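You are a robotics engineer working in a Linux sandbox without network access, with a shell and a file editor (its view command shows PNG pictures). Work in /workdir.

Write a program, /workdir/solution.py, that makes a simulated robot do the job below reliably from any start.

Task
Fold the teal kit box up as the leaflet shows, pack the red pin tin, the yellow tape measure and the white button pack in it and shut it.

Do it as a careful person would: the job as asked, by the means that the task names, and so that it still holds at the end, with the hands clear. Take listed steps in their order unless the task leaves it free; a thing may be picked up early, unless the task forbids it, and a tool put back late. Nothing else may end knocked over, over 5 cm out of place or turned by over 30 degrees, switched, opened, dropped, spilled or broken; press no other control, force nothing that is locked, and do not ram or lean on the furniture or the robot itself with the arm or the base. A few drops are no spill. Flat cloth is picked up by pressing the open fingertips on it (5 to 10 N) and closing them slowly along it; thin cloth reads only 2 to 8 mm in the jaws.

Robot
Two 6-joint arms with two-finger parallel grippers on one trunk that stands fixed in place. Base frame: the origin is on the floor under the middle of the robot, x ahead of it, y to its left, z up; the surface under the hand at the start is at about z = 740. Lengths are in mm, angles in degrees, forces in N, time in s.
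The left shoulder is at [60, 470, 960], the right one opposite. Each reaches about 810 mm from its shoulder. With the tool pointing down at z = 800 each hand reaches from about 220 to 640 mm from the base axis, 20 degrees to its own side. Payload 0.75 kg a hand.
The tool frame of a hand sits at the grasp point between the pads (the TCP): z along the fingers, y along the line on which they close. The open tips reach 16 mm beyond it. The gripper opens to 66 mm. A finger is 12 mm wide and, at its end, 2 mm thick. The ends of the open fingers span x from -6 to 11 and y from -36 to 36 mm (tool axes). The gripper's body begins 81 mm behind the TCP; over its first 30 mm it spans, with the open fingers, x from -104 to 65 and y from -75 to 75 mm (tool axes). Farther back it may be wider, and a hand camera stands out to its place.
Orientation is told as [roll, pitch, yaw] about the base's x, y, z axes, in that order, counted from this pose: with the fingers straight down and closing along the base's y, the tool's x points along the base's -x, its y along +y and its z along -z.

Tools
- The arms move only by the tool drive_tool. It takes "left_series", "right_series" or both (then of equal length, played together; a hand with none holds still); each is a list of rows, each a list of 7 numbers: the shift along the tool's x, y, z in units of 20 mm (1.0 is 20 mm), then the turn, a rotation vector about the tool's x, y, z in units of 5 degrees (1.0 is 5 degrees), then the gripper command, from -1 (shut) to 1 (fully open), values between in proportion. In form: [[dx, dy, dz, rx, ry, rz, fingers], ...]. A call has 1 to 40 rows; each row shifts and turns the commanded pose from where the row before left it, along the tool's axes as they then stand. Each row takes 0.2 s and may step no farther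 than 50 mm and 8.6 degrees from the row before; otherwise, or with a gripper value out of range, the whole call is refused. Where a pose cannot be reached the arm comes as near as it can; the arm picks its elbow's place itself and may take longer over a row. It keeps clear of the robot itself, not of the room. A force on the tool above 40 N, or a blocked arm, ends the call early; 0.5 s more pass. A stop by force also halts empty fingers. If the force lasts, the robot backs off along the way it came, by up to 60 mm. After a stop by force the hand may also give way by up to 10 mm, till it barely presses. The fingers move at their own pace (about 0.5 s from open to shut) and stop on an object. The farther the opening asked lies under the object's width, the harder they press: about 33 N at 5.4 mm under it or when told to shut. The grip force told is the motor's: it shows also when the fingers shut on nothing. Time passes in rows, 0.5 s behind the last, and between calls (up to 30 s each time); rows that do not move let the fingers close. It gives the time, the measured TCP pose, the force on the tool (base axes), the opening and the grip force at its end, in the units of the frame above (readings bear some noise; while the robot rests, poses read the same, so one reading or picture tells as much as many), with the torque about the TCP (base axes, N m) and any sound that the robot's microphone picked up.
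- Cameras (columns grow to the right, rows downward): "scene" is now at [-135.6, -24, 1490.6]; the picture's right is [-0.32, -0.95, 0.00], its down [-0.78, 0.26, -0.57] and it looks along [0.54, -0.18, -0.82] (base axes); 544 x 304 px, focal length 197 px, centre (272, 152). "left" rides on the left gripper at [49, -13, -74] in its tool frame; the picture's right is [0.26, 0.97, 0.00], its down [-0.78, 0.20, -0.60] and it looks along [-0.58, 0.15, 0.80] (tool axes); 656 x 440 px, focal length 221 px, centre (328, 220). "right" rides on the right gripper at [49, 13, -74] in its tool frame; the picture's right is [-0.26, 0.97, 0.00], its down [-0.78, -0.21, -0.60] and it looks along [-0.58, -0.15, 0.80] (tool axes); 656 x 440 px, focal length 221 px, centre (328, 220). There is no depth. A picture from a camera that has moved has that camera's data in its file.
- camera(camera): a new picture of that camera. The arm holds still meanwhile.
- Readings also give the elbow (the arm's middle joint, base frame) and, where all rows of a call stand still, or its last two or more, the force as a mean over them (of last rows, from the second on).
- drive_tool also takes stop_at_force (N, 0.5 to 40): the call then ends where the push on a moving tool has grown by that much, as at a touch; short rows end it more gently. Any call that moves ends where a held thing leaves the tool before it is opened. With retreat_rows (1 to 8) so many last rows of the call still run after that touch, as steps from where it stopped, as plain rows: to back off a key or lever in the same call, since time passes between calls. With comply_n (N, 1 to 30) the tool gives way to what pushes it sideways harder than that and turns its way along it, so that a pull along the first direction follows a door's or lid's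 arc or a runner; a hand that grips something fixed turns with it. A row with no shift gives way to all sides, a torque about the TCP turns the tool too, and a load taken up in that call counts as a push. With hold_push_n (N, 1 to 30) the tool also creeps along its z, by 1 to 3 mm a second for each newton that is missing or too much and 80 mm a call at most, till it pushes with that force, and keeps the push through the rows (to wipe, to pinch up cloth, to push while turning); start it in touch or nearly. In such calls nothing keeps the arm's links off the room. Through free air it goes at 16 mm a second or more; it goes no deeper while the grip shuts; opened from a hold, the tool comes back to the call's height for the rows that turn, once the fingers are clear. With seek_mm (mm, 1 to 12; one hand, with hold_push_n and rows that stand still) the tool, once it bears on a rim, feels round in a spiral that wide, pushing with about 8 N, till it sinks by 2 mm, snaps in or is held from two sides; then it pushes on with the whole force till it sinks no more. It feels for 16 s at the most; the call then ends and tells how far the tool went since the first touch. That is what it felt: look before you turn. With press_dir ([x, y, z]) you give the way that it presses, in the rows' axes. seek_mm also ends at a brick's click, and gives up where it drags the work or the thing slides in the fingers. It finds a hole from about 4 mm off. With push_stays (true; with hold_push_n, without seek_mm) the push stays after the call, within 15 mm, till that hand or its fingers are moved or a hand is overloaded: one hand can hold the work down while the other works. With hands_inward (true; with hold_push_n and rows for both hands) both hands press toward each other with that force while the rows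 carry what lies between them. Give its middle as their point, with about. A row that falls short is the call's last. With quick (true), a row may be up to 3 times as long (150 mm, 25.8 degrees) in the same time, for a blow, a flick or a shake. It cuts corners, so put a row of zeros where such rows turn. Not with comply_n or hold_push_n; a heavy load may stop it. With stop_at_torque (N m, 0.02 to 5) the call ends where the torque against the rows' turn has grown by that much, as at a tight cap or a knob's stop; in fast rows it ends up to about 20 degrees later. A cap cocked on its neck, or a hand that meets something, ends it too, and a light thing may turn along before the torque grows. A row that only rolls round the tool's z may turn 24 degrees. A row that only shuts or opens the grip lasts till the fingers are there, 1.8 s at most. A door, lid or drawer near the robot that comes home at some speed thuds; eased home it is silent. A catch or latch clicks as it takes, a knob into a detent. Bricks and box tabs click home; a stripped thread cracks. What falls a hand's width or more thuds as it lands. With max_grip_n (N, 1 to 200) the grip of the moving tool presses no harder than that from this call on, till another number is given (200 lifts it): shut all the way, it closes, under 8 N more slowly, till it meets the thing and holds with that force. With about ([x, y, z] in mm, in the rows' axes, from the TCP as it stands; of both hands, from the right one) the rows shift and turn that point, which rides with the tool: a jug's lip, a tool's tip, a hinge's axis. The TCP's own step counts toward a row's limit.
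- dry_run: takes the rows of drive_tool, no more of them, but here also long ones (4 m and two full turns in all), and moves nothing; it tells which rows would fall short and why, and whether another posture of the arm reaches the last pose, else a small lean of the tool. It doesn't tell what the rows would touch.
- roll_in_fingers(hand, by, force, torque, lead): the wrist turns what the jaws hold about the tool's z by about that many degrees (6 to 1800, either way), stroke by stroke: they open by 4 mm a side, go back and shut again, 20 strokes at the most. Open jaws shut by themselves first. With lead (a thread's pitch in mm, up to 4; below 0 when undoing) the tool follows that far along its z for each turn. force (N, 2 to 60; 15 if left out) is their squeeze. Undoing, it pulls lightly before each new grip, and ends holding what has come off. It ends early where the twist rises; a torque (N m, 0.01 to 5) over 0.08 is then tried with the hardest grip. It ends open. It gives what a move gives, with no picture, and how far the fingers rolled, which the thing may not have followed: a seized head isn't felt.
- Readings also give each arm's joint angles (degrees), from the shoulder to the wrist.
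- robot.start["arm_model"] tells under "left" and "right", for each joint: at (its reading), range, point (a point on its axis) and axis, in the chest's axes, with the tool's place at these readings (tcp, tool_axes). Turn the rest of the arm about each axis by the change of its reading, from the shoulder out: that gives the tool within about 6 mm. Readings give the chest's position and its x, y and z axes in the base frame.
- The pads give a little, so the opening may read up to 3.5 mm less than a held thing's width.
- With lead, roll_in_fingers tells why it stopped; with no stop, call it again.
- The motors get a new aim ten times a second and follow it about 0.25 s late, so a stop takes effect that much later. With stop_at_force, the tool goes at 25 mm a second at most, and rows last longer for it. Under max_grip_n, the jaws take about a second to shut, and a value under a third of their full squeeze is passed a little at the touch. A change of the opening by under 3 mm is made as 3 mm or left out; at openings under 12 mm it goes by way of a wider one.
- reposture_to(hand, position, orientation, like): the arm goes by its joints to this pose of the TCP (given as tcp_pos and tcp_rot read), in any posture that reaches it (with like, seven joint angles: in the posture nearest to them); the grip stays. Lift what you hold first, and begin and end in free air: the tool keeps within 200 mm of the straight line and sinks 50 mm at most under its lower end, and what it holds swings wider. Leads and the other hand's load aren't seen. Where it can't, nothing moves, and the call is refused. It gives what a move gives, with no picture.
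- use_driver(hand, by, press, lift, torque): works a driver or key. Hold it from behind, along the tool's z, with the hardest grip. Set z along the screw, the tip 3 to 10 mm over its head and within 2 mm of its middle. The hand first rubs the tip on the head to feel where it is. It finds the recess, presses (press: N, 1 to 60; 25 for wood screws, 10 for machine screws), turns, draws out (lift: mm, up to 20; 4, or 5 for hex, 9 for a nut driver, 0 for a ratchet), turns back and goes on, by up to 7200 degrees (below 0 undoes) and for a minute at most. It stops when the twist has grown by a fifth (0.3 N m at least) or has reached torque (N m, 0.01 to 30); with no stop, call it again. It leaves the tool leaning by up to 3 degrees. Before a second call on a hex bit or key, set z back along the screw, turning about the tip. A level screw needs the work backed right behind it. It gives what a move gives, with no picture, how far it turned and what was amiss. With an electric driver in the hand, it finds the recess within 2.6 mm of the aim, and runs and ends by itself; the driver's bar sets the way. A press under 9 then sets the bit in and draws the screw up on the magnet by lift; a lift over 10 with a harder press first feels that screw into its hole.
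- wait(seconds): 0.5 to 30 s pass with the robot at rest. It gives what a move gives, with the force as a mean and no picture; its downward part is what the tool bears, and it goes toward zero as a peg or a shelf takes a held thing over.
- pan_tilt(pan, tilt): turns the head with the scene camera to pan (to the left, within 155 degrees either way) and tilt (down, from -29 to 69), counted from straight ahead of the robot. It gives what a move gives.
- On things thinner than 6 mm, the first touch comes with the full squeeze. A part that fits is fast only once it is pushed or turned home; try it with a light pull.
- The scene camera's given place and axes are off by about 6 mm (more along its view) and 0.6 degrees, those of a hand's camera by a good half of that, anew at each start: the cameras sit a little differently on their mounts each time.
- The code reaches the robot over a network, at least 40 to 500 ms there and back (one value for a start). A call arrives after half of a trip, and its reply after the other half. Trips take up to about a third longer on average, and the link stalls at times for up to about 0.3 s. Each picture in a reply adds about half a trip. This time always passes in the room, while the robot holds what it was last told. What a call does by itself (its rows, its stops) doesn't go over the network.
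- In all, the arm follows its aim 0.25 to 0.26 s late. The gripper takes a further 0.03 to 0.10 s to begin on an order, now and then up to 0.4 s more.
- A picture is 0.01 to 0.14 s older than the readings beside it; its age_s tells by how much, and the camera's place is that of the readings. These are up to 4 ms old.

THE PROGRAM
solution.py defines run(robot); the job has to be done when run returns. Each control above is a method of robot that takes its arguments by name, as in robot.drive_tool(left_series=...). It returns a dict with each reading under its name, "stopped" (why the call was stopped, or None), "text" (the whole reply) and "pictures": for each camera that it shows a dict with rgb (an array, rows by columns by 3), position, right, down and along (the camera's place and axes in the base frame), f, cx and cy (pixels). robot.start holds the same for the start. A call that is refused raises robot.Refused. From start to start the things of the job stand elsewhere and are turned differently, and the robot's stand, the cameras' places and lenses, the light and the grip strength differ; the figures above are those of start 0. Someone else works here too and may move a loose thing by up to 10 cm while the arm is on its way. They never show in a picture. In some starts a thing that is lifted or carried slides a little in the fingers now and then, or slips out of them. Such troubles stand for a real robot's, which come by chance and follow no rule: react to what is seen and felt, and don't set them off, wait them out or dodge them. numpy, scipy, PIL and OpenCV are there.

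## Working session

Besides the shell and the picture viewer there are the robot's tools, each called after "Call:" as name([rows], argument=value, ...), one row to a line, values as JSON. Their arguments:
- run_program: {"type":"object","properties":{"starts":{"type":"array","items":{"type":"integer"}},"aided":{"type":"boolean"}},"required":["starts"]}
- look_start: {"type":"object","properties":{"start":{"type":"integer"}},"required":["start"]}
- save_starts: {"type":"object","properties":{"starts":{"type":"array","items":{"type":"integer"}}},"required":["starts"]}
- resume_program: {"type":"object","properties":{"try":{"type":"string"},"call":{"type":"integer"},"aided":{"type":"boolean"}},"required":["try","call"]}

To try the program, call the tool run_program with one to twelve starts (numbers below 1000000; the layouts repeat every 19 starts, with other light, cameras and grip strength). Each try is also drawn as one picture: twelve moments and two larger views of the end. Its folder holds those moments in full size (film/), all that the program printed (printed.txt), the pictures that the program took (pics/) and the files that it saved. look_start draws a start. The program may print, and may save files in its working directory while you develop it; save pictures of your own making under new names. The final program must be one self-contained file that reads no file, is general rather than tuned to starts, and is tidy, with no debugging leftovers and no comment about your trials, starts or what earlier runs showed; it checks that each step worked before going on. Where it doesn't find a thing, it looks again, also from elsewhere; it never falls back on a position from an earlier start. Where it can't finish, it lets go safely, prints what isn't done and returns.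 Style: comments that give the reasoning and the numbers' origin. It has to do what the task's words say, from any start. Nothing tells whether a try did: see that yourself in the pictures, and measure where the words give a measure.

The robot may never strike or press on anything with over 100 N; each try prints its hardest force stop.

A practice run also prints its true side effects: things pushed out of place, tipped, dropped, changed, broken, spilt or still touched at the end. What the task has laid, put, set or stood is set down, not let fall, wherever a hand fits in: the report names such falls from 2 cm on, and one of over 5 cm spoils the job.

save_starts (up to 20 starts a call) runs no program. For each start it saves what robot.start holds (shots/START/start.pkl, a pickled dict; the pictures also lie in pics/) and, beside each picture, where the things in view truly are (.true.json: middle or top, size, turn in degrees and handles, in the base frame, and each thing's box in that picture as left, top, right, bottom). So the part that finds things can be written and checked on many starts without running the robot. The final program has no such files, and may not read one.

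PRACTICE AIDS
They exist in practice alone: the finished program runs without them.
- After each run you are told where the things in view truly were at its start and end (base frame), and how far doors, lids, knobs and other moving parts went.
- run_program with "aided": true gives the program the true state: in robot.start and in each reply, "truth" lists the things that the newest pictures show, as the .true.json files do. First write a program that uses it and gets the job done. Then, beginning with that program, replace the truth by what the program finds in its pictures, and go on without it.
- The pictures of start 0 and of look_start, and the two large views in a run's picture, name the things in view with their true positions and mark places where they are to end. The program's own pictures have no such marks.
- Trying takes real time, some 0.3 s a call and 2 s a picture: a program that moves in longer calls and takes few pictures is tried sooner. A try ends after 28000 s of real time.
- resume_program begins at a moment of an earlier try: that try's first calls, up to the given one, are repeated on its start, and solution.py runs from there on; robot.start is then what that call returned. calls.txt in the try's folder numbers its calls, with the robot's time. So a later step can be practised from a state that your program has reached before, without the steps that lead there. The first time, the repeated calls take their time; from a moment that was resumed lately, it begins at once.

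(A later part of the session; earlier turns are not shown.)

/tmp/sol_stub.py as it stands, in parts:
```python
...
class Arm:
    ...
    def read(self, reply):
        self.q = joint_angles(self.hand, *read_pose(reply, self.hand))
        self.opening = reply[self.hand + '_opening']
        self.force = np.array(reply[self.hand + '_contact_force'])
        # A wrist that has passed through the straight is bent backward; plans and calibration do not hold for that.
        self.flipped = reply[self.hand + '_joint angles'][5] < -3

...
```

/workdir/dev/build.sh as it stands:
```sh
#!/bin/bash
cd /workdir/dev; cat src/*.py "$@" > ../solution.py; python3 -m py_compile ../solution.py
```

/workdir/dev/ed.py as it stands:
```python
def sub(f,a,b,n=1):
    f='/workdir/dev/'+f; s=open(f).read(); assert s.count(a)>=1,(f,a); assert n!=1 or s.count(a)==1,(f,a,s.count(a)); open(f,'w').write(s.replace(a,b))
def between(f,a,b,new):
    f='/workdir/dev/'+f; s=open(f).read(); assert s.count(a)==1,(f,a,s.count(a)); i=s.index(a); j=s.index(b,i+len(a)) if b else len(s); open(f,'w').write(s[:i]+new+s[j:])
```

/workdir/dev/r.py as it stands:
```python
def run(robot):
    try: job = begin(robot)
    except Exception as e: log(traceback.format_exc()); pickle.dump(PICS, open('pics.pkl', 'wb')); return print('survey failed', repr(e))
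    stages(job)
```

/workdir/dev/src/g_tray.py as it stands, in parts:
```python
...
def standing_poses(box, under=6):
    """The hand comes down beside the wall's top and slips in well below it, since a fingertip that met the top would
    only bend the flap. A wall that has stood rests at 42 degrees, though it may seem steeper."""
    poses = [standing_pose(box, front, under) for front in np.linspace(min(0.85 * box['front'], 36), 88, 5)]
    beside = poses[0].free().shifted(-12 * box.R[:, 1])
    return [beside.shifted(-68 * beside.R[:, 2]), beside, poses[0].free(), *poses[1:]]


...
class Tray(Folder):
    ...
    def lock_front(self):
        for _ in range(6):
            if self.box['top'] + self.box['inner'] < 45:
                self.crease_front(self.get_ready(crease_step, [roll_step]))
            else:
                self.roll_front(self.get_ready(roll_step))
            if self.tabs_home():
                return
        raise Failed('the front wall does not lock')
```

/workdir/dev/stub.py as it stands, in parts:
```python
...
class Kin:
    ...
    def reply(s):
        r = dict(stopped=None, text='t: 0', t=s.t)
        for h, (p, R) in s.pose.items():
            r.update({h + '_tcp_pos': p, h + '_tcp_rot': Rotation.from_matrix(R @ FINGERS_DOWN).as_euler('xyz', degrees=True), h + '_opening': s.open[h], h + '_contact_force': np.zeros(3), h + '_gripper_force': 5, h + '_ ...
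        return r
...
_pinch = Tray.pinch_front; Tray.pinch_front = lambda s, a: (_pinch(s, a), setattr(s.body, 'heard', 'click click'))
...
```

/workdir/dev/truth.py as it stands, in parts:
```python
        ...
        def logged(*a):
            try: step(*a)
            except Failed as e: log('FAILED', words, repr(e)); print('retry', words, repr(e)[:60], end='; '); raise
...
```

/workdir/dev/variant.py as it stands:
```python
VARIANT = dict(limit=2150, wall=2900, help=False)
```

```bash
cd /workdir/dev; cat src/e_place.py src/i_pack.py
```

```text
# ---------------------------------------------------------------------------------------------
# Placing the box. The strip between the deck and the leaflet is hardly wider than the blank, so
# before a step the box is slid, if need be, to a place that leaves room for it and for the next.
# ---------------------------------------------------------------------------------------------
# Fingers hold on card about twice as well as card holds on the table (0.8 against 0.4).
TABLE_FRICTION, SLIDING_PRESS = 0.4, 9.0
PLACINGS = np.stack(np.meshgrid(np.arange(264, 450, 6.0), np.arange(-40, 461, 20.0), np.arange(-35, 31, 5.0)), -1).reshape(-1, 3)


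class Way:
    """One way of doing a step: its settings, each hand's key poses in the frame of the box (the first is
    where it hovers and looks), and the gap that these leave to the box and between the hands.
    A step is given as a function that yields its ways for a box, the best liked first."""

    def __init__(self, settings, poses, gap):
        self.settings, self.poses, self.gap = settings, poses, gap
        if len(poses) == 2:
            self.gap = min(gap, *(hands_gap(a, b) for a in poses['left'][1:] for b in poses['right'][1:]))


def standing_sides(box):
    return [side for side in ('far', 'near') if box[side] > 60]


def side_pinch(box, side, hand, elevation, v=0):
    """A hand that comes along the blank from its own side, with its jaws open astride a side as that stands upright."""
    u = np.sign(PANELS[side].outward[0]) * HALF_WIDTH
    return Pose(box.at(u, v, 29), aim(box['yaw'] - 90 * SIDE[hand], elevation), 46)


def handles(box):
    """Holds by which the box can be slid, as hand, pose and gap. It is pinched by a side as soon as one stands.
    Till then a hand presses near its centre of weight, and so cannot turn it."""
    for elevation in (80, 64, 48):
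        for hand in HANDS:
            for side in standing_sides(box):
                for v in (0, 35, -35):
                    pose = side_pinch(box, side, hand, elevation, v)
                    yield hand, pose, clearance([pose], raised(box, [side]))
            for u, v in () if standing_sides(box) else ((0, 50), (45, 50), (0, 10), (45, 10)):
                pose = touching(box.at(u, v, CARD), aim(-75 * SIDE[hand], elevation), -SLIDING_PRESS * Z)
                yield hand, pose, clearance([pose], raised(box))


class Placer(Room):
    def rate(self, step, placings):
        """For each placing of the box, the best margin among a step's ways, and the way that has it."""
        best, chosen = np.full(len(placings), -25.0), np.full(len(placings), None)
        for way in step(self.box.placed(0 * Z)):
            margin = np.full(len(placings), min(way.gap, AMPLE))
            for hand, poses in way.poses.items():
                rolls = np.full((len(placings), 2), np.nan)
                for pose in poses[::-1]:
                    rivals = margin > best + 1
                    if rivals.any():
                        placed, before = pose.placed(placings[rivals]), rolls[rivals]
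                        rolls[rivals] = self.arms[hand].joints(placed)[:, 3::2]
                        # The wrist's two rolls cannot go on past half a turn.
                        wraps = np.any(np.abs(rolls[rivals] - before) > 180, axis=1)
                        margin[rivals] = np.minimum(margin[rivals], self.margin(hand, placed) - 100 * wraps)
            better = margin > best + 1
            best[better], chosen[better] = margin[better], way
            if np.all(best >= AMPLE - 1):
                break
        return best, chosen

    def choose(self, step):
        margins, ways = self.rate(step, self.box.placing[None])
        return margins[0], ways[0]

    def best_handles(self, paths):
        """For each of some paths of the box, the best margin that a hold has all along it, and that hold's hand and pose."""
        best, chosen = np.full(len(paths), -25.0), [None] * len(paths)
        for hand, pose, gap in handles(self.box.placed(0 * Z)):
            margin = np.full(len(paths), min(gap, AMPLE, self.margin(hand, pose.placed(self.box.placing))))
            rivals = margin > best + 1
            if rivals.any():
                along = self.margin(hand, pose.placed(paths[rivals].reshape(-1, 3))).reshape(rivals.sum(), -1)
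                margin[rivals] = np.minimum(margin[rivals], along.min(1))
                for i in np.nonzero(margin > best + 1)[0]:
                    best[i], chosen[i] = margin[i], (hand, pose)
        return best, chosen

    def slide_path(self, end):
        """Placings that lead from the box's to another, past the leaflet and the board: margin and list.
        If the straight way is barred, the box is drawn back, and turned so that it is narrow, while it goes along."""
        start = self.box.placing
        yaws = (start[2], end[2], 8) if standing_sides(self.box) else start[2:]
        best, allowed = (-np.inf, None), min(*self.lying_margin(self.box, np.array([start, end])), 8) - 1
        for vias in [()] + [[vec(min(start[0], end[0]) - back, y, yaw) for y in (start[1], end[1])] for back in (0, 15, 40) for yaw in yaws]:
            path = [start]
            for corner in (*vias, end):
                count = int(np.ceil(length((corner - path[-1]) * [1, 1, 4]) / 8))
                path += list(np.linspace(path[-1], corner, count + 1)[1:])
            margin = self.lying_margin(self.box, np.array(path)).min() - allowed
            if margin > best[0] + 0.5:
                best = (margin, np.array(path))
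            if margin >= 0:
                break
        return best

    def best_placing(self, steps, later):
        """Where the box should go for some steps, with an eye to some later ones; None if there is no such place."""
        # The table ends 375 mm before the leaflet.
        placings = PLACINGS[PLACINGS[:, 0] >= min(self.box['x'], self.leaflet.foot[0] - 260)]
        if not standing_sides(self.box):
            placings = placings[placings[:, 2] == 0] + self.box['yaw'] * Z
        lying = self.lying_margin(self.box, placings)
        placings, margin = placings[lying > -2], lying[lying > -2]
        for step in steps:
            margin = np.minimum(self.rate(step, placings)[0], margin)
            placings, margin = placings[margin > -15], margin[margin > -15]
        # A mm of margin is worth 40 mm of sliding, and a slide that is saved about 200 mm.
        worth = margin - length((placings - self.box.placing) * [1, 1, 3]) / 40
        good = worth > worth.max(initial=0) - 12
        placings, worth, share = placings[good], worth[good], 1
        worth += 2 * np.minimum(self.best_handles(placings[:, None])[0], 0)
        for following in later:
            share = np.minimum(share, np.clip(self.rate(following, placings)[0] / 6, 0, 1))
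            worth += 5 * share * (margin[good] > 4)
        best = (-np.inf, None)
        for i in np.argsort(-worth)[:40]:
            if worth[i] <= best[0]:
                break
            clear, path = self.slide_path(placings[i])
            lack = min(0, clear + 2, self.best_handles(path[None])[0][0] + 4)
            if lack > -10 and worth[i] + 2 * lack > best[0]:
                best = (worth[i] + 2 * lack, placings[i])
        return best[1]

    def drag(self, hand, path):
        """A fingertip presses on the flat blank and takes it along. The arm is soft, so it is led on by what it still lacks."""
        body, arm = self.body, self.arms[hand]
        body.fly(hand, path[0].free(10), within=2)
        dragging = [b.but(push=b.push + (b.p - a.p) / max(length(b.p - a.p), 2) * TABLE_FRICTION * SLIDING_PRESS) for a, b in zip(path, path[1:])]
        if not body.move(hand, path[0].free(), path[0], step=3) or not body.play({hand: dragging}):
            raise Stopped('the box does not slide')
        body.move(hand, arm.goal.shifted((path[-1].p - arm.pose.p) * [1, 1, 0]), step=3)
        self.let_go(hand, 70)

    def tow(self, hand, path):
        """The jaws take the box by a side. They lift that a little, so that they do not press the box on the table."""
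        body, held = self.body, [pose.but(opening=0).free(4) for pose in path]
        body.fly(hand, path[0].free(34), within=2.5)
        body.fly(hand, path[0], step=12)
        body.play({hand: [path[0].but(opening=0)] * 7}, max_grip_n=18)
        body.fly(hand, *held, step=12, within=1.5)
        body.move(hand, path[-1].but(opening=0), *[path[-1]] * 3, path[-1].free(36), step=12)
        body.fly(hand, path[-1].free(80))

    @guarded
    def slide(self, placing):
        placings = self.slide_path(placing)[1]
        hand, pose = self.best_handles(placings[None])[1][0]
        path, towed = list(map(pose.placed, placings)), bool(standing_sides(self.box))
        self.park(other(hand))
        self.go(hand, path[0].free(80))
        self.observe(hand)
        if self.sure and length(self.box.placing - placings[0]) < 6:
            self.expect(moved=length(placing - placings[0]) / 3)
            (self.tow if towed else self.drag)(hand, path)
            self.box, self.doubt = self.box.placed(placing), {**self.doubt, 'x': 9, 'y': 9, 'yaw': 4 if towed else 7}
            self.observe(hand)

    def make_room(self, steps, later, slides):
        """Slides the box unless some steps have their margins where it lies; each slide that was made already makes less do.
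        Tells whether it tried."""
        margin = min(self.choose(step)[0] for step in steps)
        if margin >= max(2 - 3 * slides, -9) or slides > 4:
            return False
        placing = self.best_placing(steps, later)
        if placing is not None and length((placing - self.box.placing) * [1, 1, 3]) > 4:
            self.slide(placing)
        return True

    @guarded
    def hover(self, hovers, away):
        for hand in HANDS:
            if hand not in hovers or hand in away and len(hovers) == 2 and hands_gap(self.arms[hand].goal, hovers[other(hand)]) < 10:
                self.park(hand)
        for hand in away:
            self.go(hand, hovers[hand])
        self.observe(*hovers)

    def get_ready(self, step, later=(), also=()):
        """Makes room for a step and maybe some more, takes the hands to where they hover for it, and looks at the box
        from there, since it may have been moved meanwhile. Gives the settings of the best way to do the step."""
        slides = 0
        for _ in range(12):
            if not self.sure:
                self.look_around()
            if self.make_room([step, *also], later, slides):
                slides += 1
                continue
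            margin, way = self.choose(step)
            if margin < -15:
                break
            hovers = {hand: poses[0].placed(self.box.placing) for hand, poses in way.poses.items()}
            away = [hand for hand, pose in hovers.items() if self.arms[hand].goal.steps_to(pose, 45) > 1]
            if not away and self.body.looked:
                return way.settings
            self.hover(hovers, away)
        raise Failed('there is no room on the table for the next step')


# ---------------------------------------------------------------------------------------------
# Packing, which is the right hand's work.
# ---------------------------------------------------------------------------------------------
# Where each may lie in the box, as (u, v, direction of its length). These leave room for the fingers
# beside it, and for the wings and the tuck flap along the walls.
SLOTS = {TIN: ((-41, 24, 0), (-33, 29, 90)), TAPE: ((-24, -34, 90),), PACK: ((33, 10, 90), (39, 10, 0))}
# The share of its outline that has to show, out of the box and in it. Bright patches of the table can make up half of the white pack's.
SHOWS = {TIN: (0.55, 0.5), TAPE: (0.55, 0.5), PACK: (0.66, 0.4)}
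# The things weigh under 1 N, and the pack is a light carton.
LIGHT_GRIP = 12.0


class Packer(Lid):
    def __init__(self, body):
        super().__init__(body)
        self.things = {}

    def in_box(self, points):
        return np.all(np.abs(self.box.local(points)[..., :2]) < (HALF_WIDTH, HALF_DEPTH), -1)

    def spot(self, name, sights, reach, hidden=0.0):
        """Looks for a thing within reach mm of its last place, and in the box. Gives it if it shows, but for a hidden share."""
        def level(inside):
            def heights(placings):
                points = np.c_[placings[:, :2], on_table(placings)]
                height = TABLE + CARD if inside else np.where(self.board.gap(points[:, None]) < 0, BOARD_TOP, TABLE)
                return np.where(self.in_box(points) == inside, height, np.nan)
            return heights

        last, best = self.things.get(name, Thing(name, self.board.centre, 0)), (1 - hidden, None)
        for inside, middle, span in ((False, last.foot, reach), (True, self.box.origin, 72)):
            if inside == self.in_box(last.foot) or reach > 100 and name in self.things:
                thing, share = Thing.find(name, sights, level(inside), (*middle[:2], last.yaw), (span, span, 90), inside)
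                if share / SHOWS[name][inside] > best[0]:
                    best = (share / SHOWS[name][inside], thing)
        return best[1]

    def find_thing(self, name):
        """Looks for a thing from where the right hand is, and then from over the board, the box and the way between."""
        thing = self.spot(name, [self.sight('right')], 135 if name in self.things else 200)
        for share, heading in ((0, 0), (1, 70), (0.5, 30), (0, 60), (0.5, 90), (1, 20)):
            if thing is None:
                over = self.board.centre + (self.box.origin - self.board.centre) * share
                lookout = Pose(over + rot(Z, heading) @ vec(-50, 0, 170), aim(heading, 90), FULL_OPENING)
                if self.margin('right', lookout) > 0 and self.route('right', lookout):
                    self.go('right', lookout)
                thing = self.spot(name, [self.sight('right'), self.sight('scene')], 300)
        if thing is None:
            raise Failed(f'the {name} cannot be found')
        self.things[name] = thing

    def best_pick(self, thing, tilt):
        """The margin, and the turn and lean with which the right hand best takes a thing at a tilt."""
        def rated(turn, lean):
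            pick = self.pick_pose(thing, turn, tilt, lean)
            margin = min(AMPLE, *(self.margin('right', pose, False) for pose in (pick, pick.free(80))))
            if self.in_box(thing.foot):
                margin = min(margin, clearance([pick], raised(self.box)) + 8)
            return margin - abs(lean) / 2 - abs(self.arms['right'].joints(pick)[5]) / 100 + 1, turn, lean

        turns = range(0, 360, 180 if thing.length > thing.width else 45)
        return max(rated(turn, lean) for turn in turns for lean in (0, 7, -7, 14, -14))

    def pick_pose(self, thing, turn, tilt, lean):
        return thing.grip(thing.yaw + turn, tilt, thing.width + 10 if self.in_box(thing.foot) else FULL_OPENING, lean)

    def pack_step(self, name):
        """Its settings are the grip's turn, tilt and lean, and the slot with the hand's heading there."""
        picks = {tilt: self.best_pick(self.things[name], tilt) for tilt in (0, 12, -12, 25, -25)}

        def step(box):
            box = made_up(box).but(back=max(box['back'], 46))
            points = raised(box)
            for tilt, (reach, turn, lean) in picks.items():
                for u, v, yaw in SLOTS[name]:
                    for heading in (yaw, yaw + 180):
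                        put = Thing(name, box.at(u, v, CARD), yaw).grip(heading, tilt, SIZES[name][1] + 7)
                        yield Way(((turn, tilt, lean), (u, v, heading)), {'right': [put.free(85), put]}, min(reach, clearance([put], points) + 8))
        return step

    def reach_for(self, name):
        """Brings the open hand to just over a thing, and looks at it on the way, since it may be moved meanwhile.
        Gives the settings of the step."""
        self.arms['right'].correct(0 * Z)
        for attempt in range(5):
            (margin, way), before = self.choose(self.pack_step(name)), self.things[name]
            if margin < -12:
                raise Failed(f'the right hand cannot bring the {name} into the box')
            self.go('right', self.pick_pose(before, *way.settings[0]).free(90))
            self.find_thing(name)
            pick = self.pick_pose(self.things[name], *way.settings[0])
            if self.arms['right'].goal.steps_to(pick.free(90), 30) == 1:
                self.body.fly('right', pick.free(36), within=2)
                # From so near, the fingers hide a part of it; the look only tells that it is still there.
                if self.spot(name, [self.sight('right')], 9, 0.3) or attempt:
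                    return way.settings
        raise Failed(f'the {name} does not stay in sight')

    def holds(self, name):
        """The pads give by up to 3.5 mm."""
        return -5 < self.arms['right'].opening - SIZES[name][1] < 3 and self.body.reply['right_gripper_force'] > 3

    def slid(self, slot, put):
        """How far a thing has slid in the jaws, as the hand's camera shows, from where it would lie in its slot."""
        due, sights = slot.foot + self.arms['right'].pose.p - put.p, [self.sight('right')]
        thing, share = max((Thing.find(slot.name, sights, lambda placings: np.full(len(placings), due[2] - down),
                                       (*due[:2], slot.yaw), (18, 18, 0), True) for down in (-4, 0, 4, 8, 12)), key=lambda pair: pair[1])
        # So near, and half hidden by the fingers, it is placed to 4 mm only; and it cannot have slid toward a finger.
        slid = thing.foot - due
        return slid * (share > 0.4 and abs(slid @ put.R[:, 1]) < 3 and length(slid) > 6.5)

    def set_down(self, pose):
        """Lowers what the hand holds till it bears a little, and lets go."""
        body, shut = self.body, pose.but(opening=0)
        body.fly('right', shut.free(58), within=1.5)
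        body.fly('right', shut.free(9), step=8, within=2)
        body.move('right', shut.but(push=-3 * Z), step=3)
        body.play({'right': [pose.but(p=self.arms['right'].pose.p)] * 5})
        body.fly('right', pose.free(20), pose.free(95), step=10)

    def carry(self, name, tilt, place):
        """Takes the thing that is held over the box, and sets it into its slot unless it slips out on the way.
        It has settled square to the jaws, so the hand no longer leans."""
        u, v, heading = place
        for _ in range(4):
            slot = Thing(name, self.box.at(u, v, CARD), self.box['yaw'] + heading)
            put = slot.grip(slot.yaw, tilt, slot.width + 7)
            if self.body.looked and self.sure and self.arms['right'].goal.steps_to(put.but(opening=0).free(85), 20) == 1:
                self.set_down(put.shifted(-self.slid(slot, put)))
                self.things[name] = slot
                return
            self.go('right', put.but(opening=0).free(85))
            self.observe('right')
            if not self.holds(name):
                return self.body.move('right', self.arms['right'].goal.but(opening=FULL_OPENING), step=10)
        raise Stopped('the box cannot be made out')

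    @guarded
    def bring(self, name):
        body, (grip, place) = self.body, self.reach_for(name)
        pick = self.pick_pose(self.things[name], *grip)
        body.fly('right', pick.free(30), within=1.5)
        body.fly('right', pick, step=8)
        body.play({'right': [pick.but(opening=0)] * 8}, max_grip_n=LIGHT_GRIP)
        if not self.holds(name):
            return body.move('right', pick, pick, pick.free(90), step=8)
        try:
            body.fly('right', pick.but(opening=0).free(85), step=14)
            self.carry(name, grip[1], place)
        except Stopped:
            if self.holds(name):
                self.go('right', pick.but(opening=0).free(85))
                self.set_down(pick)
            raise

    def lies_well(self, name, leeway):
        """Whether a thing leaves room for the wings and the tuck flap; and, by lying near a slot, for the things that follow it."""
        thing = self.things[name]
        outline = self.box.local(thing.foot + np.c_[plan_of(name), 0 * plan_of(name)[:, 0]] @ rot(Z, thing.yaw).T)
        turned = [abs(sin(thing.yaw - self.box['yaw'] - yaw)) * (thing.length > thing.width) for _, _, yaw in SLOTS[name]]
        off = min(length(thing.foot - self.box.at(u, v, CARD)) + turn * thing.length / 3 for (u, v, _), turn in zip(SLOTS[name], turned))
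        return np.all(np.abs(outline[:, :2] - (0, 3)) < vec(81, 67) + leeway / 3) and (name == PACK or off < 10 + leeway)

    def pack(self, name):
        self.park('left')
        for leeway in (0, 0, 3, 6, 10):
            self.bring(name)
            self.observe('right')
            self.find_thing(name)
            if self.lies_well(name, leeway):
                return
        raise Failed(f'the {name} does not get to its place in the box')
```

```bash
cd /workdir/dev; sed -i "s/            if self.box\['top'\] + self.box\['inner'\] < 45:/            if self.box['top'] + self.box['inner'] < 38:/" src/g_tray.py; grep -n "< 38\|< 45" src/g_tray.py; cat spy.py truth.py; ./build.sh; cp ../solution.py /tmp/sol_stub.py; (python3 stub.py 0 2 > /tmp/s1.txt 2>&1 &  python3 stub.py 4 6 > /tmp/s2.txt 2>&1; wait); tail -12 /tmp/s1.txt /tmp/s2.txt | cut -c1-220
```

```text
190:    if box['top'] + box['inner'] < 45:
361:            if self.box['top'] + self.box['inner'] < 38:


# ------------------------------- development only -------------------------------
import pickle, glob, time, sys, types, traceback
np.set_printoptions(suppress=True, precision=1, linewidth=200)
T0 = time.time()
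LOG = open('log.txt', 'w')
def log(*a): print(*a, file=LOG, flush=True)
SHORT = {'left side': 'near', 'right side': 'far', 'left front ear': 'near front ear', 'right front ear': 'far front ear', 'left back ear': 'near back ear',
         'right back ear': 'far back ear', 'front wall': 'front', 'wall top': 'top', 'inner wall': 'inner', 'back wall': 'back', 'lid': 'lid', 'left lid wing': 'near wing', 'right lid wing': 'far wing'}
ABBR = {'far': 'F', 'near': 'N', 'front': 'fr', 'top': 'to', 'inner': 'in', 'back': 'ba', 'lid': 'li', 'tuck': 'tu', 'far wing': 'Fw', 'near wing': 'Nw', 'far front ear': 'Ff', 'near front ear': 'Nf', 'far back ear': 'Fb', 'near back ear': 'Nb'}
class Spy:
    def __init__(s, robot, n=0):
        s.robot = robot; s.start = robot.start; s.Refused = robot.Refused; s.n = n; s.truth = robot.start.get('truth'); s.last = robot.start; s.bad = 0; s.known = {}; s.things = {}; s.shown = {}; s.note()
    def __getattr__(s, name):
        def call(**kw):
            r = getattr(s.robot, name)(**kw); s.n += 1; s.truth = r.get('truth', s.truth); s.note()
            if 'left_tcp_pos' in r: s.last = r
            if r.get('t', 0) > VARIANT.get('limit', 1e9) or time.time() - T0 > VARIANT.get('wall', 1e9): raise RuntimeError('time cap')
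            extra = [l for l in r['text'].split('\n') if not l.startswith(('t:', 'left_', 'right_', 'chest', 'left joints', 'right joints', 'head', 'taken', 'stops so far'))]
            if extra: log('   !', s.n, str(extra)[:220])
            return r
        return call
    def note(s):
        for t in s.truth or []:
            s.things[t['name']] = t
            if t['name'] == 'teal kit box': s.known.update(x=t['centre'][0], y=t['centre'][1], yaw=t['yaw'], z=t['centre'][2], tilt=t['tilt'])
            elif 'now' in t and t['name'].startswith('teal'): s.known[SHORT.get(t['name'][13:], 'tuck')] = t['now']
    def state(s): return {k: v for k, v in s.known.items() if k not in ('z', 'tilt')}
    def brief(s, full=False):
        out = [f'{ABBR.get(k, k)}={v:g}' for k, v in s.known.items() if (abs(v) > .5 and (k != 'z' or v > 742) if full else abs(v - s.shown.get(k, 0)) >= 1)]
        s.shown.update({k: v for k, v in s.known.items() if full or abs(v - s.shown.get(k, 0)) >= 1}); return ' '.join(out)
JOB = None
def who():
    skip = ('play', 'spy_play', 'move', 'fly', 'follow', 'release', 'who', '<listcomp>', '<dictcomp>', 'spy_look', 'look')
    return next(f'{f.name}' for f in traceback.extract_stack()[::-1] if f.name not in skip)
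_play = Body.play
def spy_play(self, paths, free=False, **options):
    try: done = _play(self, paths, free, **options)
    except Stopped as e: log('   ! ', who(), e); raise
    box = JOB.box if JOB else None; parts = []
    for h in paths:
        a = self.arms[h]; R = box.R if box else np.eye(3)
        parts.append(f"{h[0]} {np.round(box.local(a.pose.p) if box else a.pose.p).astype(int)} e{(a.pose.p - a.goal.p + a.ahead) @ R} F{np.round(a.force @ R).astype(int)} o{a.opening:.0f} g{self.reply[h + '_gripper_force']:.0f}")
    log(' ', self.robot.n, who(), *parts, '|', self.robot.brief()); return done
Body.play = spy_play
PICS = []
_look = Body.look
def spy_look(self, name):
    view = _look(self, name)
    PICS.append(dict(n=self.robot.n, name=name, q=view.q, opening=view.opening, truth=dict(self.robot.known), things=dict(self.robot.things), who=[f.name for f in traceback.extract_stack()[-9:-1]], prior=JOB.box.state if JOB and JOB.box else None,
                     cal={h: a.cal.values for h, a in self.arms.items()}, arms={h: (a.q, a.opening) for h, a in self.arms.items()}, scene_error=self.scene_error, frame=getattr(JOB, 'frame', None), doubt=dict(JOB.doubt), locked=(), known=dict(JOB.known)))
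    return view
Body.look = spy_look
def timed(cls, name, show=lambda *a: ''):
    f = getattr(cls, name)
    def g(self, *a, **k):
        t = time.process_time(); log(f'>{name}', *[x for x in a if isinstance(x, (str, int, float, np.ndarray))]); r = f(self, *a, **k)
        if show(r) != '': log(f'<{name}', show(r), f'cpu {time.process_time() - t:.1f}')
        return r
    setattr(cls, name, g)
timed(Placer, 'best_placing', lambda r: str(r)); timed(Folder, 'stroke'); timed(Folder, 'lift'); timed(Tray, 'push_ear'); timed(Tray, 'roll_front'); timed(Tray, 'crease_front'); timed(Lid, 'raise_back'); timed(Lid, 'push_shut'); timed(Packer, 'bring'); timed(Packer, 'slid', lambda r: str(r)); timed(Room, 'back_off'); timed(Room, 'look_around'); timed(Placer, 'slide')
_choose = Placer.choose
def spy_choose(self, step):
    r = _choose(self, step); log('  margin', step.__qualname__.split('.')[0], round(r[0], 1)); return r
Placer.choose = spy_choose
def _mod():
    m = types.ModuleType('solmod'); sys.modules['solmod'] = m
    for k, v in list(globals().items()):
        if isinstance(v, type) and v.__module__ in (__name__, 'solmod', 'builtins') and k[0].isupper(): v.__module__ = 'solmod'; setattr(m, k, v)
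def save(job, name):
    _mod(); body = job.body; r, rep = body.robot, body.reply; body.robot = None; body.reply = {k: v for k, v in rep.items() if k != 'pictures'}
    pickle.dump((r.n, r.known, r.things, job), open(f'ck_{name}.pkl', 'wb')); body.robot = r; body.reply = rep; log('CHECKPOINT', name, 'call', r.n, 't', rep['t'], r.brief(True))
def job_from(robot, run, name):
    global JOB
    _mod(); n, known, things, JOB = pickle.load(open(glob.glob(f'/workdir/runs/{run}*/ck_{name}.pkl')[0], 'rb'))
    JOB.body.robot = Spy(robot, n); JOB.body.robot.known = {**known, **JOB.body.robot.known}; JOB.body.robot.things = {**things, **JOB.body.robot.things}; return JOB
def to_seen(job, p, yaw):
    """true frame -> the frame of the calibration"""
    true, seen = job.frame; d = seen[2] - true[2]
    return (rot(Z, d) @ (vec(p[0], p[1], 0) - true * [1, 1, 0]) + seen * [1, 1, 0])[:2], yaw + d
FITS = []
_follow_box = follow_box
def follow_box(*a):
    FITS.append(_follow_box(*a)); return FITS[-1]
def short(box): return ' '.join(f'{ABBR.get(k, k)}={v:.0f}' for k, v in box.state.items() if abs(v) > 3)
_observe = Room.observe
def spy_observe(self, *hands, **kw):
    FITS.clear(); _observe(self, *hands, **kw); r = self.body.robot; st = r.state()
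    head = ('   ->', r.n, ''.join(h[0] for h in hands), ' '.join(f'{f.share:.2f}/{f.count}' for f in FITS), '' if self.sure else 'UNSURE', *[self.arms[h].offset for h in hands])
    if 'x' not in st: return log(*head, short(self.box))
    p, yaw = to_seen(self, (st['x'], st['y']), st['yaw']); true = self.box.but(st).placed((*p, yaw))
    d = {k: self.box[k] - true[k] for k in true.state}; d['inner'] += d['top']; d['top'] /= 2
    off = [k for k, v in d.items() if abs(v) > (3.5 if k in 'xy' else 1.5 if k == 'yaw' else 5)]
    bad = [k for k, v in d.items() if abs(v) > (8 if k in 'xy' else 4 if k == 'yaw' else 25 if 'ear' in k else 14)]
    log(*head, r.brief(True), *(['ERR'] + [f'{ABBR.get(k, k)} {self.box[k]:.0f}/{true[k]:.0f}' for k in off] if off else []), 'BAD' if bad else '')
    if bad and VARIANT.get('help'): self.box, self.sure = true, True; log('   HELP', bad)
Room.observe = spy_observe
_spot = Packer.spot
def spy_spot(self, name, sights, *a):
    th = _spot(self, name, sights, *a); t = self.body.robot.things.get(name); ok = th is not None
    if t:
        p, yaw = to_seen(self, t['centre'], t['yaw'])
        log('   thing', name, ok, t['centre'], t['yaw'], t['tilt'], 'err', *([np.r_[th.foot - [*p, t['foot_top_z'][0]], (th.yaw - yaw + 90) % 180 - 90]] if ok else []))
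    else: log('   thing', name, ok, *([th.foot, round(th.yaw)] if ok else []))
    return th
Packer.spot = spy_spot
_calibrate = calibrate
def calibrate(views, box):
    r = _calibrate(views, box); log('CALIBRATE', r[2].placing, [(len(m), np.median(abs(m)).round(2).item()) for m in r[3]]); return r
def begin(robot):
    global JOB
    JOB = job = Job(Body(Spy(robot))); job.survey(); st = job.body.robot.state(); T = job.body.robot.things
    job.frame = (vec(st['x'], st['y'], st['yaw']) if 'x' in st else job.box.placing, job.box.placing)
    log('SURVEY', *job.frame, 'leaflet', job.leaflet.foot, 'board', job.board.centre, [(k, T[k]['centre']) for k in ('box leaflet', 'notions board') if k in T]); [log(a.cal.values) for a in job.arms.values()]
    save(job, 'survey'); return job
def stages(job, first=1, last=None):
    _do = job.back_off
    for i, (words, step, *a) in list(enumerate(job.steps()))[first:last]:
        def logged(*a):
            try: step(*a)
            except Failed as e: log('FAILED', words, repr(e)); print('retry', words, repr(e)[:60], end='; '); raise
        try:
            job.do(logged, *a); save(job, f'{i}')
        except Exception as e:
            log(traceback.format_exc()); print('failed in', words, repr(e)[:70], end=' '); break
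        finally: pickle.dump(PICS, open('pics.pkl', 'wb'))
    else: print('done', end=' ')
    print('t', round(job.body.reply['t']), 'wall', round(time.time() - T0))
tail: option used in invalid context -- 1
```

```bash
cd /workdir/dev; tail -n 14 /tmp/s1.txt | cut -c1-260; tail -n 14 /tmp/s2.txt | cut -c1-260; cat stub.py | head -90; cat src/b_x_things.py
```

```text
Traceback (most recent call last):
  File "/workdir/dev/stub.py", line 52, in <module>
    robot = Kin(n); JOB = job = Job(Body(Spy(robot))); job.slides = []; job.worst = []
                                         ^^^
NameError: name 'Spy' is not defined
Traceback (most recent call last):
  File "/workdir/dev/stub.py", line 52, in <module>
    robot = Kin(n); JOB = job = Job(Body(Spy(robot))); job.slides = []; job.worst = []
                                         ^^^
NameError: name 'Spy' is not defined
# kinematic dry run of the whole job: python3 stub.py STARTS...
import os, sys, pickle, json, glob, time
os.makedirs('/tmp/off', exist_ok=True); os.chdir('/tmp/off')
exec(open('/tmp/sol_stub.py').read())
TP = np.load('/workdir/dev/trueposes.npy')
STEPS = ('go', 'tow', 'drag', 'lift', 'stroke', 'push_ear', 'crease_front', 'roll_front', 'raise_back', 'push_shut', 'bring', '<module>')
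class Kin:
    Refused = ZeroDivisionError
    def __init__(s, n):
        s.start = pickle.load(open(f'/workdir/shots/{n}/start.pkl', 'rb')); s.pose = {h: read_pose(s.start, h) for h in HANDS}; s.open = {h: 66 for h in HANDS}; s.t = 0; s.pics = 0; s.low = {}
        s.start['truth'] = [t for f in glob.glob(f'/workdir/shots/{n}/pics/*.true.json') for t in json.load(open(f))['things']]
    def reply(s):
        r = dict(stopped=None, text='t: 0', t=s.t)
        for h, (p, R) in s.pose.items():
            r.update({h + '_tcp_pos': p, h + '_tcp_rot': Rotation.from_matrix(R @ FINGERS_DOWN).as_euler('xyz', degrees=True), h + '_opening': s.open[h], h + '_contact_force': np.zeros(3), h + '_gripper_force': 5, h + '_joint angles': [50] * 7})
        return r
    def drive_tool(s, **kw):
        for h in HANDS:
            for row in kw.get(h + '_series', []):
                p, R = s.pose[h]; s.pose[h] = (p + R @ np.array(row[:3]) * 20, R @ turn_by(np.array(row[3:6]) * 5)); s.open[h] = (row[6] + 1) * 33
                q = joint_angles(h, *s.pose[h]); k = next(f.name for f in traceback.extract_stack()[::-1] if f.name in STEPS) if q[4] < 11 else None
                if k: s.low[h[0] + k] = min(s.low.get(h[0] + k, 99), round(q[4]))
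                assert length(np.array(row[:3])) <= 2.5 and length(np.array(row[3:6])) <= 1.72
        s.t += 0.2 * len(kw.get('left_series', kw.get('right_series'))) + 0.7
        return s.reply()
    def camera(s, camera): s.pics += 1; return {**s.reply(), 'pictures': s.start['pictures']}
def give(self, q, pose): return _give(self, q, pose) * (np.ndim(q) > 1)
_give = Arm.give; Arm.give = give
def observe(self, *hands, **kw):
    self.box = Box({k: np.float64(v) for k, v in self.box.state.items()}); self.body.looked = True; self.body.robot.robot.pics += len(hands) + 1; self.doubt = dict(self.DRIFT)
    for e in EARS:
        if -20 < self.box[e] < -3: self.box = self.box.but({e: -30 if 'far' in e else -38})
    for w in ('far wing', 'near wing', 'tuck', 'far', 'near'):
        if self.box[w] == 85: self.box = self.box.but({w: 91 if 'wing' in w else 85})
Room.observe = observe
def spot(self, name, sights, *a):
    t = self.body.robot.things[name]; return self.things.get(name, Thing(name, (*t['centre'][:2], 749), t['yaw']))
Packer.spot = spot; Packer.holds = lambda s, n: True; Packer.slid = lambda *a: 0 * Z; Board.find = classmethod(lambda c, s: None)
Room.sight = lambda s, n: None
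_pinch = Tray.pinch_front; Tray.pinch_front = lambda s, a: (_pinch(s, a), setattr(s.body, 'heard', 'click click'))
_slide = Placer.slide
def slide(self, placing): self.slides.append((0, np.round(placing).astype(int).tolist())); _slide(self, placing)
Placer.slide = slide
_ready = Placer.get_ready
def ready(self, step, *a):
    r = _ready(self, step, *a); m = _choose(self, step)[0]
    if m < 2: self.worst.append((step.__qualname__[:6], round(m)))
    return r
Placer.get_ready = ready
for n in map(int, sys.argv[1:]):
    LOG = open(f'log{n}.txt', 'w'); t0 = time.time()
    robot = Kin(n); JOB = job = Job(Body(Spy(robot))); job.slides = []; job.worst = []
    for a in job.arms.values(): a.lag[:] = 0; a.learn = lambda b: None
    job.box = Box(dict(zip(('x', 'y', 'yaw'), TP[n][:3]))); job.frame = (job.box.placing,) * 2
    T = job.body.robot.things
    T.setdefault('box leaflet', dict(centre=(632, 147, 0) if n == 16 else (max(TP[n][0] + 247, 570), 140, 0), yaw=-90))
    if 'notions board' not in T: T['notions board'] = dict(centre=(vec(*T['red pin tin']['centre']) + T['white button pack']['centre']) / 2, yaw=T['red pin tin']['yaw'] - 3)
    t = T['box leaflet']; job.leaflet = Leaflet(vec(*t['centre']) - rot(Z, t['yaw'] + 90) @ X * 96, t['yaw'] + 90)
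    t = T.get('notions board'); job.board = Board(t['centre'], t['yaw'])
    for k in SIZES:
        if k not in T: T[k] = dict(centre=2 * vec(*t['centre']) - next(T[o]['centre'] for o in SIZES if o in T and o[0] != 'y') if k[0] != 'y' else t['centre'], yaw=t['yaw'], tilt=0, foot_top_z=[749, 769])
    for h in HANDS[::-1]: job.body.fly(h, job.PARK[h])
    save = lambda *a: None
    try: stages(job)
    except Exception as e: print('ERR', repr(e))
    _mod(); job.body.robot = None; pickle.dump((job.box.state, job.leaflet, job.board), open(f'end{n}.pkl', 'wb'))
    print(n, 'foot', round(job.leaflet.foot[0]), 't', round(robot.t), 'pics', robot.pics, 'cpu', round(time.time() - t0), np.round(TP[n][:3]), [s[1] for s in job.slides], robot.low, 'worst', job.worst)


# ---------------------------------------------------------------------------------------------
# The other things on the table. Each has a known outline, which is slid over the pictures till
# its colour is on the inner side of that outline and not on the outer one.
# ---------------------------------------------------------------------------------------------
# Length, width and height (mm), in the order of packing.
TIN, TAPE, PACK = SIZES = {'red pin tin': (66, 44, 20), 'yellow tape measure': (50, 50, 19), 'white button pack': (70, 46, 21)}
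BOARD_TOP = TABLE + 9


def rectangle(long, wide):
    return np.array([(-1, -1), (1, -1), (1, 1), (-1, 1)]) * [long / 2, wide / 2]


def plan_of(name):
    long, wide, _ = SIZES[name]
    return rectangle(long, wide) if long > wide else (wide / 2 - 0.5) * np.array([(cos(a), sin(a)) for a in range(0, 360, 24)])


def ramp(values, low, high):
    return np.clip((values - low) / (high - low), 0, 1)


def likeness(view, name, on_card=False):
    """How much each pixel looks like a thing; nan where the robot or the card hides what is there."""
    red, green, blue = cv2.split(view.rgb.astype(np.float32) + 8)
    grey = ramp(np.min([red, green, blue], 0) / np.max([red, green, blue], 0), 0.5, 0.78)
    # In wood, green lies midway between red and blue; in the tin it is level with blue, even where its gloss turns it pink.
    image = {TIN: lambda: ramp((red + blue - 2 * green) / red, 0.03, 0.2),
             TAPE: lambda: ramp((np.minimum(red, green) - blue) / np.maximum(red, green), 0.34, 0.56),
             # White has no colour, even in the shade. Against the grey table only its step in brightness tells it.
             PACK: lambda: grey * np.minimum(red, blue) / 45 if on_card else grey / 2 + np.log(np.minimum(red, blue)) / 0.3,
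             'board': lambda: ramp(1 - blue / red, 0.2, 0.42),
             'leaflet': lambda: ramp((green + blue) / red, 2.4, 3.0)}[name]()
    hidden = (view.kind == UNSEEN) | view.black & (name in (PACK, 'board')) | (view.kind == TEAL) & (name == PACK and not on_card)
    return np.where(hidden, np.nan, image)


def locate(sights, images, shape, level, middle, spans, steps):
    """Searches placings (x, y, yaw) about a middle, on ever finer grids. A shape is the points of its edges, their outward
    directions, and which of them show only from their outer side; level(placings) is the height of its foot, or nan.
    Gives the best placing, and the share of its edges that the best of the pictures bears out."""
    points, outward, sided = shape
    spans, steps = vec(*spans), vec(*steps)

    def shares(placings):
        R = np.swapaxes(rot(Z, placings[:, 2]), -1, -2)
        at, out = np.c_[placings[:, :2], level(placings)][:, None] + points @ R, outward @ R
        for (view, camera), image in zip(sights, images):
            # An edge is blurred over about 3 px.
            blur = np.maximum(1.5 * view.depth(camera, at)[..., None] / view.f, 0.7 * steps[0])
            inner, outer = (view.sample(image, view.project(camera, at + side * blur * out), np.nan) for side in (-1, 1))
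            shown = ~sided | (np.sum((camera[0] - at) * out, -1) > 0)
            yield np.nansum(np.clip(inner - outer, -1, 1) * shown, 1) / np.sum(~sided)

    while True:
        axes = [centre + np.arange(-n, n + 1) * step for centre, n, step in zip(middle, np.ceil(spans / steps), steps)]
        placings = np.stack(np.meshgrid(*axes), -1).reshape(-1, 3)
        placings = placings[np.isfinite(level(placings))]
        scores = np.concatenate([sum(shares(some)) for some in np.array_split(placings, len(placings) // 2000 + 1)])
        middle = placings[scores.argmax()]
        if steps[0] < 0.6:
            return middle, max(shares(middle[None]))[0]
        spans, steps = np.minimum(spans, 1.5 * steps), steps / 2.5


def on_table(placings):
    return np.full(len(placings), TABLE)


class Leaflet:
    """It stands on a foot line 420 mm long, is 265 mm high and leans back by 30 degrees."""
    # Its two large, dark drawings, as (leftward from the middle, up the sheet).
    DRAWINGS = ([(-165, 15), (-87, 15), (-87, 84), (-165, 84)], [(14, 17), (80, 47), (81, 67), (39, 91), (-28, 68), (-27, 43)])
    SHEET = np.array([Y, vec(sin(30), 0, cos(30)), 0 * Z])

    def __init__(self, foot, yaw):
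        self.foot, self.R = vec(foot[0], foot[1], TABLE), rot(Z, yaw)

    @classmethod
    def find(cls, sights, box):
        """It faces the robot from beyond the blank."""
        points, outward = (np.vstack(part) @ cls.SHEET for part in zip(*(along_outline(drawing, 28, 0) for drawing in cls.DRAWINGS)))
        placing, share = locate(sights, [likeness(view, 'leaflet') for view, _ in sights], (points, outward, np.zeros(len(points), bool)),
                                on_table, (box['x'] + 230, box['y'] + 50, 0), (140, 200, 24), (14, 14, 8))
        return cls(placing, placing[2]) if share > 0.4 else None

    def gap(self, points, beside=0.0):
        local = (points - self.foot) @ self.R
        local[..., 0] = local[..., 0] * cos(30) - local[..., 2] * sin(30)
        return block_gap(local, vec(0, -210 - beside, -50), vec(400, 210 + beside, 265 + beside)) - 4

    def blank_out(self, view, camera):
        """Its drawings are teal as well; patches of teal that lie wholly on it are not to be taken for the box."""
        corners = self.foot + np.array([(y, up, 0) for y in (-210, 210) for up in (0, 306)]) @ self.SHEET @ self.R.T
        sheet = cv2.fillConvexPoly(np.zeros_like(view.kind), shape_in(view, camera, corners), 1)
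        count, patches = cv2.connectedComponents(np.uint8(view.kind == TEAL), connectivity=4)
        on, off = (np.bincount(patches[sheet == side], minlength=count) for side in (1, 0))
        view.kind[(patches > 0) & (on > 20 * off)[patches]] = UNSEEN


class Board:
    """The notions board, 100 by 270 mm, taken as high as the things on it."""

    def __init__(self, centre, yaw):
        self.centre, self.R = vec(centre[0], centre[1], TABLE), rot(Z, yaw)

    @classmethod
    def find(cls, sights):
        points, outward = along_outline(rectangle(100, 270), 30, 6)
        placing, share = locate(sights, [likeness(view, 'board') for view, _ in sights], (points, outward, np.zeros(len(points), bool)),
                                on_table, (450, -240, 0), (210, 240, 90), (15, 15, 10))
        return cls(placing, placing[2]) if share > 0.35 else None

    def gap(self, points):
        return block_gap((points - self.centre) @ self.R, vec(-50, -135, -50), vec(50, 135, 31))


class Thing:
    """A thing to be packed: the middle of its underside, and the direction of its length."""

    def __init__(self, name, foot, yaw):
        self.name, self.foot, self.yaw = name, np.array(foot, float), yaw
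        self.length, self.width, self.height = SIZES[name]

    @classmethod
    def find(cls, name, sights, level, middle, spans, on_card=False):
        """Looks for it within spans of a placing. Gives it, and how well it shows."""
        long, wide, high = SIZES[name]
        # The edges are rounded off by about 2 mm.
        (top, outward), (foot, _) = (along_outline(plan_of(name), 12, height) for height in (high - 2, 2))
        shape = (np.vstack([top, foot]), np.vstack([outward, outward]), np.arange(2 * len(top)) >= len(top))
        placing, share = locate(sights, [likeness(view, name, on_card) for view, _ in sights], shape, level, middle,
                                (*spans[:2], spans[2] * (long > wide)), (9, 9, 22.5))
        return cls(name, (*placing[:2], level(placing[None])[0]), placing[2]), share

    def grip(self, heading, tilt, opening, lean=0.0):
        """The hand across its width, tilted along its length and leaning sideways, the tips 4 mm over its foot."""
        R = rot(rot(Z, heading) @ X, lean) @ aim(heading, 90 - tilt)
        return Pose(self.foot + (10 + abs(lean) / 4) * Z + 6 * R[:, 2], R, opening)
```

```bash
cd /workdir/dev; python3 - <<'EOF'
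exec(open('/workdir/dev/ed.py').read())
sub('truth.py' if 'spy_observe' in open('truth.py').read() else 'spy.py', "if bad and VARIANT.get('help'):", "if bad and (VARIANT.get('help') or r.last['t'] - VARIANT.get('began', 1e9) > 270):")
f = 'truth.py' if 'def stages' in open('truth.py').read() else 'spy.py'
sub(f, "        def logged(*a):\n", "        VARIANT['began'] = job.body.reply['t']\n        def logged(*a):\n")
sub('stub.py', "Tray.pinch_front = lambda s, a: (_pinch(s, a), setattr(s.body, 'heard', 'click click'))", "Tray.pinch_front = lambda s, a: (_pinch(s, a), setattr(s.body, 'heard', 'click click'))[0] * 0")
EOF
echo "VARIANT = dict(limit=2300, wall=6350, help=False)" > variant.py; ./build.sh spy.py truth.py variant.py r.py; cp ../solution.py /tmp/sol_stub.py; (python3 stub.py 0 3 > /tmp/s1.txt 2>&1 &  python3 stub.py 4 6 > /tmp/s2.txt 2>&1; wait); tail -n 14 /tmp/s1.txt | cut -c1-420; tail -n 14 /tmp/s2.txt | cut -c1-420; sed 's/  */ /g' /tmp/off/log0.txt | awk '/>crease_front/{f=1} f&&c<62{print; c++}' | cut -c1-90
```

```text
done t 1066 wall 31
0 foot 487 t 1066 pics 157 cpu 31 [278. 157.   0.] [[318, 160, 0], [330, 200, 0], [378, 320, -20], [294, 180, -10], [366, 120, 5], [324, 120, -5], [330, 80, 0], [270, -40, -25], [306, 20, -10]] {} worst []
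done t 979 wall 59
3 foot 494 t 979 pics 133 cpu 29 [343.  57.  18.] [[390, 340, -15], [354, 80, 0], [354, 80, 5], [366, 80, -5]] {} worst []
done t 1144 wall 37
4 foot 469 t 1144 pics 165 cpu 37 [300.   7.  26.] [[288, 60, 26], [306, 40, 26], [366, 340, -30], [288, 180, -5], [324, 220, -15], [342, 120, 10], [348, 60, 10], [354, 60, 10], [264, -40, -20], [300, 120, -20], [318, 100, -10]] {} worst []
done t 1050 wall 68
6 foot 484 t 1050 pics 147 cpu 31 [287.  42. -17.] [[294, 160, -17], [330, 220, -17], [384, 300, -15], [294, 180, -10], [354, 100, 0], [366, 100, -5], [366, 80, -5]] {} worst []
>crease_front
 181 get_under_front r [ 0 -183 15] e[-0. 0. 0.] F[0 0 0] o36 g5 | 
 182 get_under_front l [91 0 29] e[-0. -0. -0.] F[0 0 0] o28 g5 | 
 183 get_under_front l [91 0 29] e[-0. -0. -0.] F[0 0 0] o0 g5 | 
 184 get_under_front l [91 0 71] e[-0. -0. 0.] F[0 0 0] o0 g5 | 
 185 get_under_front r [ 0 -157 15] e[-0. 0. 0.] F[0 0 0] o36 g5 | 
 186 get_under_front l [91 0 79] e[-0. -0. 0.] F[0 0 0] o28 g5 | 
 187 go l [ 0 57 16] e[-0. -0. 0.] F[0 0 0] o0 g5 | 
 188 press l [ 0 57 6] e[-0. -0. -0.] F[0 0 0] o0 g5 | 
 189 crease_front r [ 0 -144 59] e[-0. 0. 0.] F[0 0 0] o36 g5 | 
 190 crease_front r [ 0 -112 93] e[0. 0. 0.] F[0 0 0] o36 g5 | 
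 191 crease_front r [ 0 -157 15] e[-0. -0. -0.] F[0 0 0] o36 g5 | 
 192 let_go l [ 0 57 51] e[-0. -0. 0.] F[0 0 0] o0 g5 | 
 193 crease_front l [ 0 -105 28] e[-0. -0. -0.] F[0 0 0] o0 g5 | 
 194 crease_front l [ 0 -105 6] e[-0. -0. 0.] F[0 0 0] o0 g5 | 
 195 crease_front r [ 0 -149 37] e[0. 0. 0.] F[0 0 0] o36 g5 | 
 196 crease_front r [ 0 -129 53] e[-0. 0. -0.] F[0 0 0] o36 g5 | 
 197 crease_front r [ -36 -198 9] e[-0. -0. -0.] F[0 0 0] o0 g5 | 
 198 crease_front r [ -36 -173 9] e[ 0. -0. -0.] F[0 0 0] o0 g5 | 
 199 crease_front r [ -36 -143 32] e[ 0. -0. 0.] F[0 0 0] o0 g5 | 
 200 crease_front r [ -36 -132 35] e[-0. -0. -0.] F[0 0 0] o0 g5 | 
 201 crease_front r [ -36 -120 34] e[-0. -0. -0.] F[0 0 0] o0 g5 | 
 202 crease_front r [ -36 -110 30] e[ 0. 0. -0.] F[0 0 0] o0 g5 | 
 203 crease_front r [ -36 -173 28] e[-0. -0. 0.] F[0 0 0] o0 g5 | 
 204 leave_front r [ 0 -175 125] e[-0. -0. 0.] F[0 0 0] o66 g5 | 
 205 let_go l [ 0 -105 76] e[-0. -0. 0.] F[0 0 0] o0 g5 | 
 margin roll_step 8.9
 margin roll_step 8.9
 206 go l [ 0 57 76] e[-0. -0. -0.] F[0 0 0] o0 g5 | 
 margin roll_step 8.9
 margin roll_step 8.9
>roll_front 22
 207 go l [ 0 57 16] e[ 0. -0. -0.] F[0 0 0] o0 g5 | 
 208 press l [ 0 57 6] e[-0. -0. -0.] F[0 0 0] o0 g5 | 
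 209 stand_front r [ 0 -157 73] e[-0. -0. 0.] F[0 0 0] o66 g5 | 
 210 stand_front r [ 0 -110 32] e[-0. 0. 0.] F[0 0 0] o66 g5 | 
 211 stand_front r [ 0 -110 24] e[-0. 0. 0.] F[0 0 0] o66 g5 | 
 212 stand_front r [ 0 -98 24] e[-0. 0. 0.] F[0 0 0] o66 g5 | 
 213 stand_front r [ 0 -91 39] e[-0. -0. 0.] F[0 0 0] o66 g5 | 
 214 stand_front r [ 0 -83 55] e[-0. -0. 0.] F[0 0 0] o66 g5 | 
 215 stand_front r [ 0 -75 69] e[-0. -0. -0.] F[0 0 0] o66 g5 | 
 216 stand_front r [ 0 -62 74] e[-0. 0. -0.] F[0 0 0] o66 g5 | 
 217 stand_front r [ 0 -66 55] e[ 0. -0. 0.] F[0 0 0] o45 g5 | 
 218 roll_front r [ 0 -61 52] e[ 0. 0. -0.] F[0 0 0] o46 g5 | 
 219 roll_front r [ 0 -58 48] e[ 0. 0. -0.] F[0 0 0] o46 g5 | 
 220 roll_front r [ 0 -56 44] e[-0. -0. -0.] F[0 0 0] o46 g5 | 
 221 roll_front r [ 0 -60 53] e[ 0. -0. 0.] F[0 0 0] o50 g5 | 
 222 roll_front r [ 0 -56 47] e[ 0. -0. 0.] F[0 0 0] o49 g5 | 
 223 roll_front r [ 0 -56 40] e[-0. 0. 0.] F[0 0 0] o45 g5 | 
 224 roll_front r [ 0 -57 35] e[ 0. 0. -0.] F[0 0 0] o42 g5 | 
 225 roll_front r [ 0 -60 26] e[-0. 0. -0.] F[0 0 0] o36 g5 | 
 226 roll_front r [ 0 -63 18] e[-0. -0. 0.] F[0 0 0] o31 g5 | 
 227 roll_front r [ 0 -64 13] e[ 0. -0. -0.] F[0 0 0] o29 g5 | 
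 228 pinch_front r [ 0 -74 13] e[-0. 0. -0.] F[0 0 0] o0 g5 | 
 229 pinch_front r [ 0 -74 13] e[-0. 0. 0.] F[0 0 0] o0 g5 | 
 230 pinch_front r [ 0 -80 13] e[-0. -0. 0.] F[0 0 0] o12 g5 | 
 231 pinch_front r [ 0 -80 78] e[-0. 0. 0.] F[0 0 0] o50 g5 | 
 232 roll_front r [ 0 -175 125] e[-0. -0. 0.] F[0 0 0] o66 g5 | 
 233 press_ridge r [ 0 -55 65] e[-0. -0. 0.] F[0 0 0] o0 g5 | 
 234 press_ridge r [ 0 -55 55] e[-0. 0. 0.] F[0 0 0] o0 g5 | 
 235 press_ridge r [ 0 -55 55] e[-0. 0. 0.] F[0 0 0] o0 g5 | 
 236 press_ridge r [ 0 -55 55] e[-0. 0. 0.] F[0 0 0] o0 g5 | 
```

```bash
cd /workdir/dev; sed -i "s/beside = poses\[0\].free().shifted(-12 \* box.R/beside = poses[0].free().shifted(-14 * box.R/" src/g_tray.py; ./build.sh spy.py truth.py variant.py r.py; grep -n "shifted(-14 \* box" ../solution.py; python3 -m pyflakes ../solution.py 2>/dev/null | head -5; cp -r src old/src_ctx18b
```

```text
2011:    beside = poses[0].free().shifted(-14 * box.R[:, 1])
```

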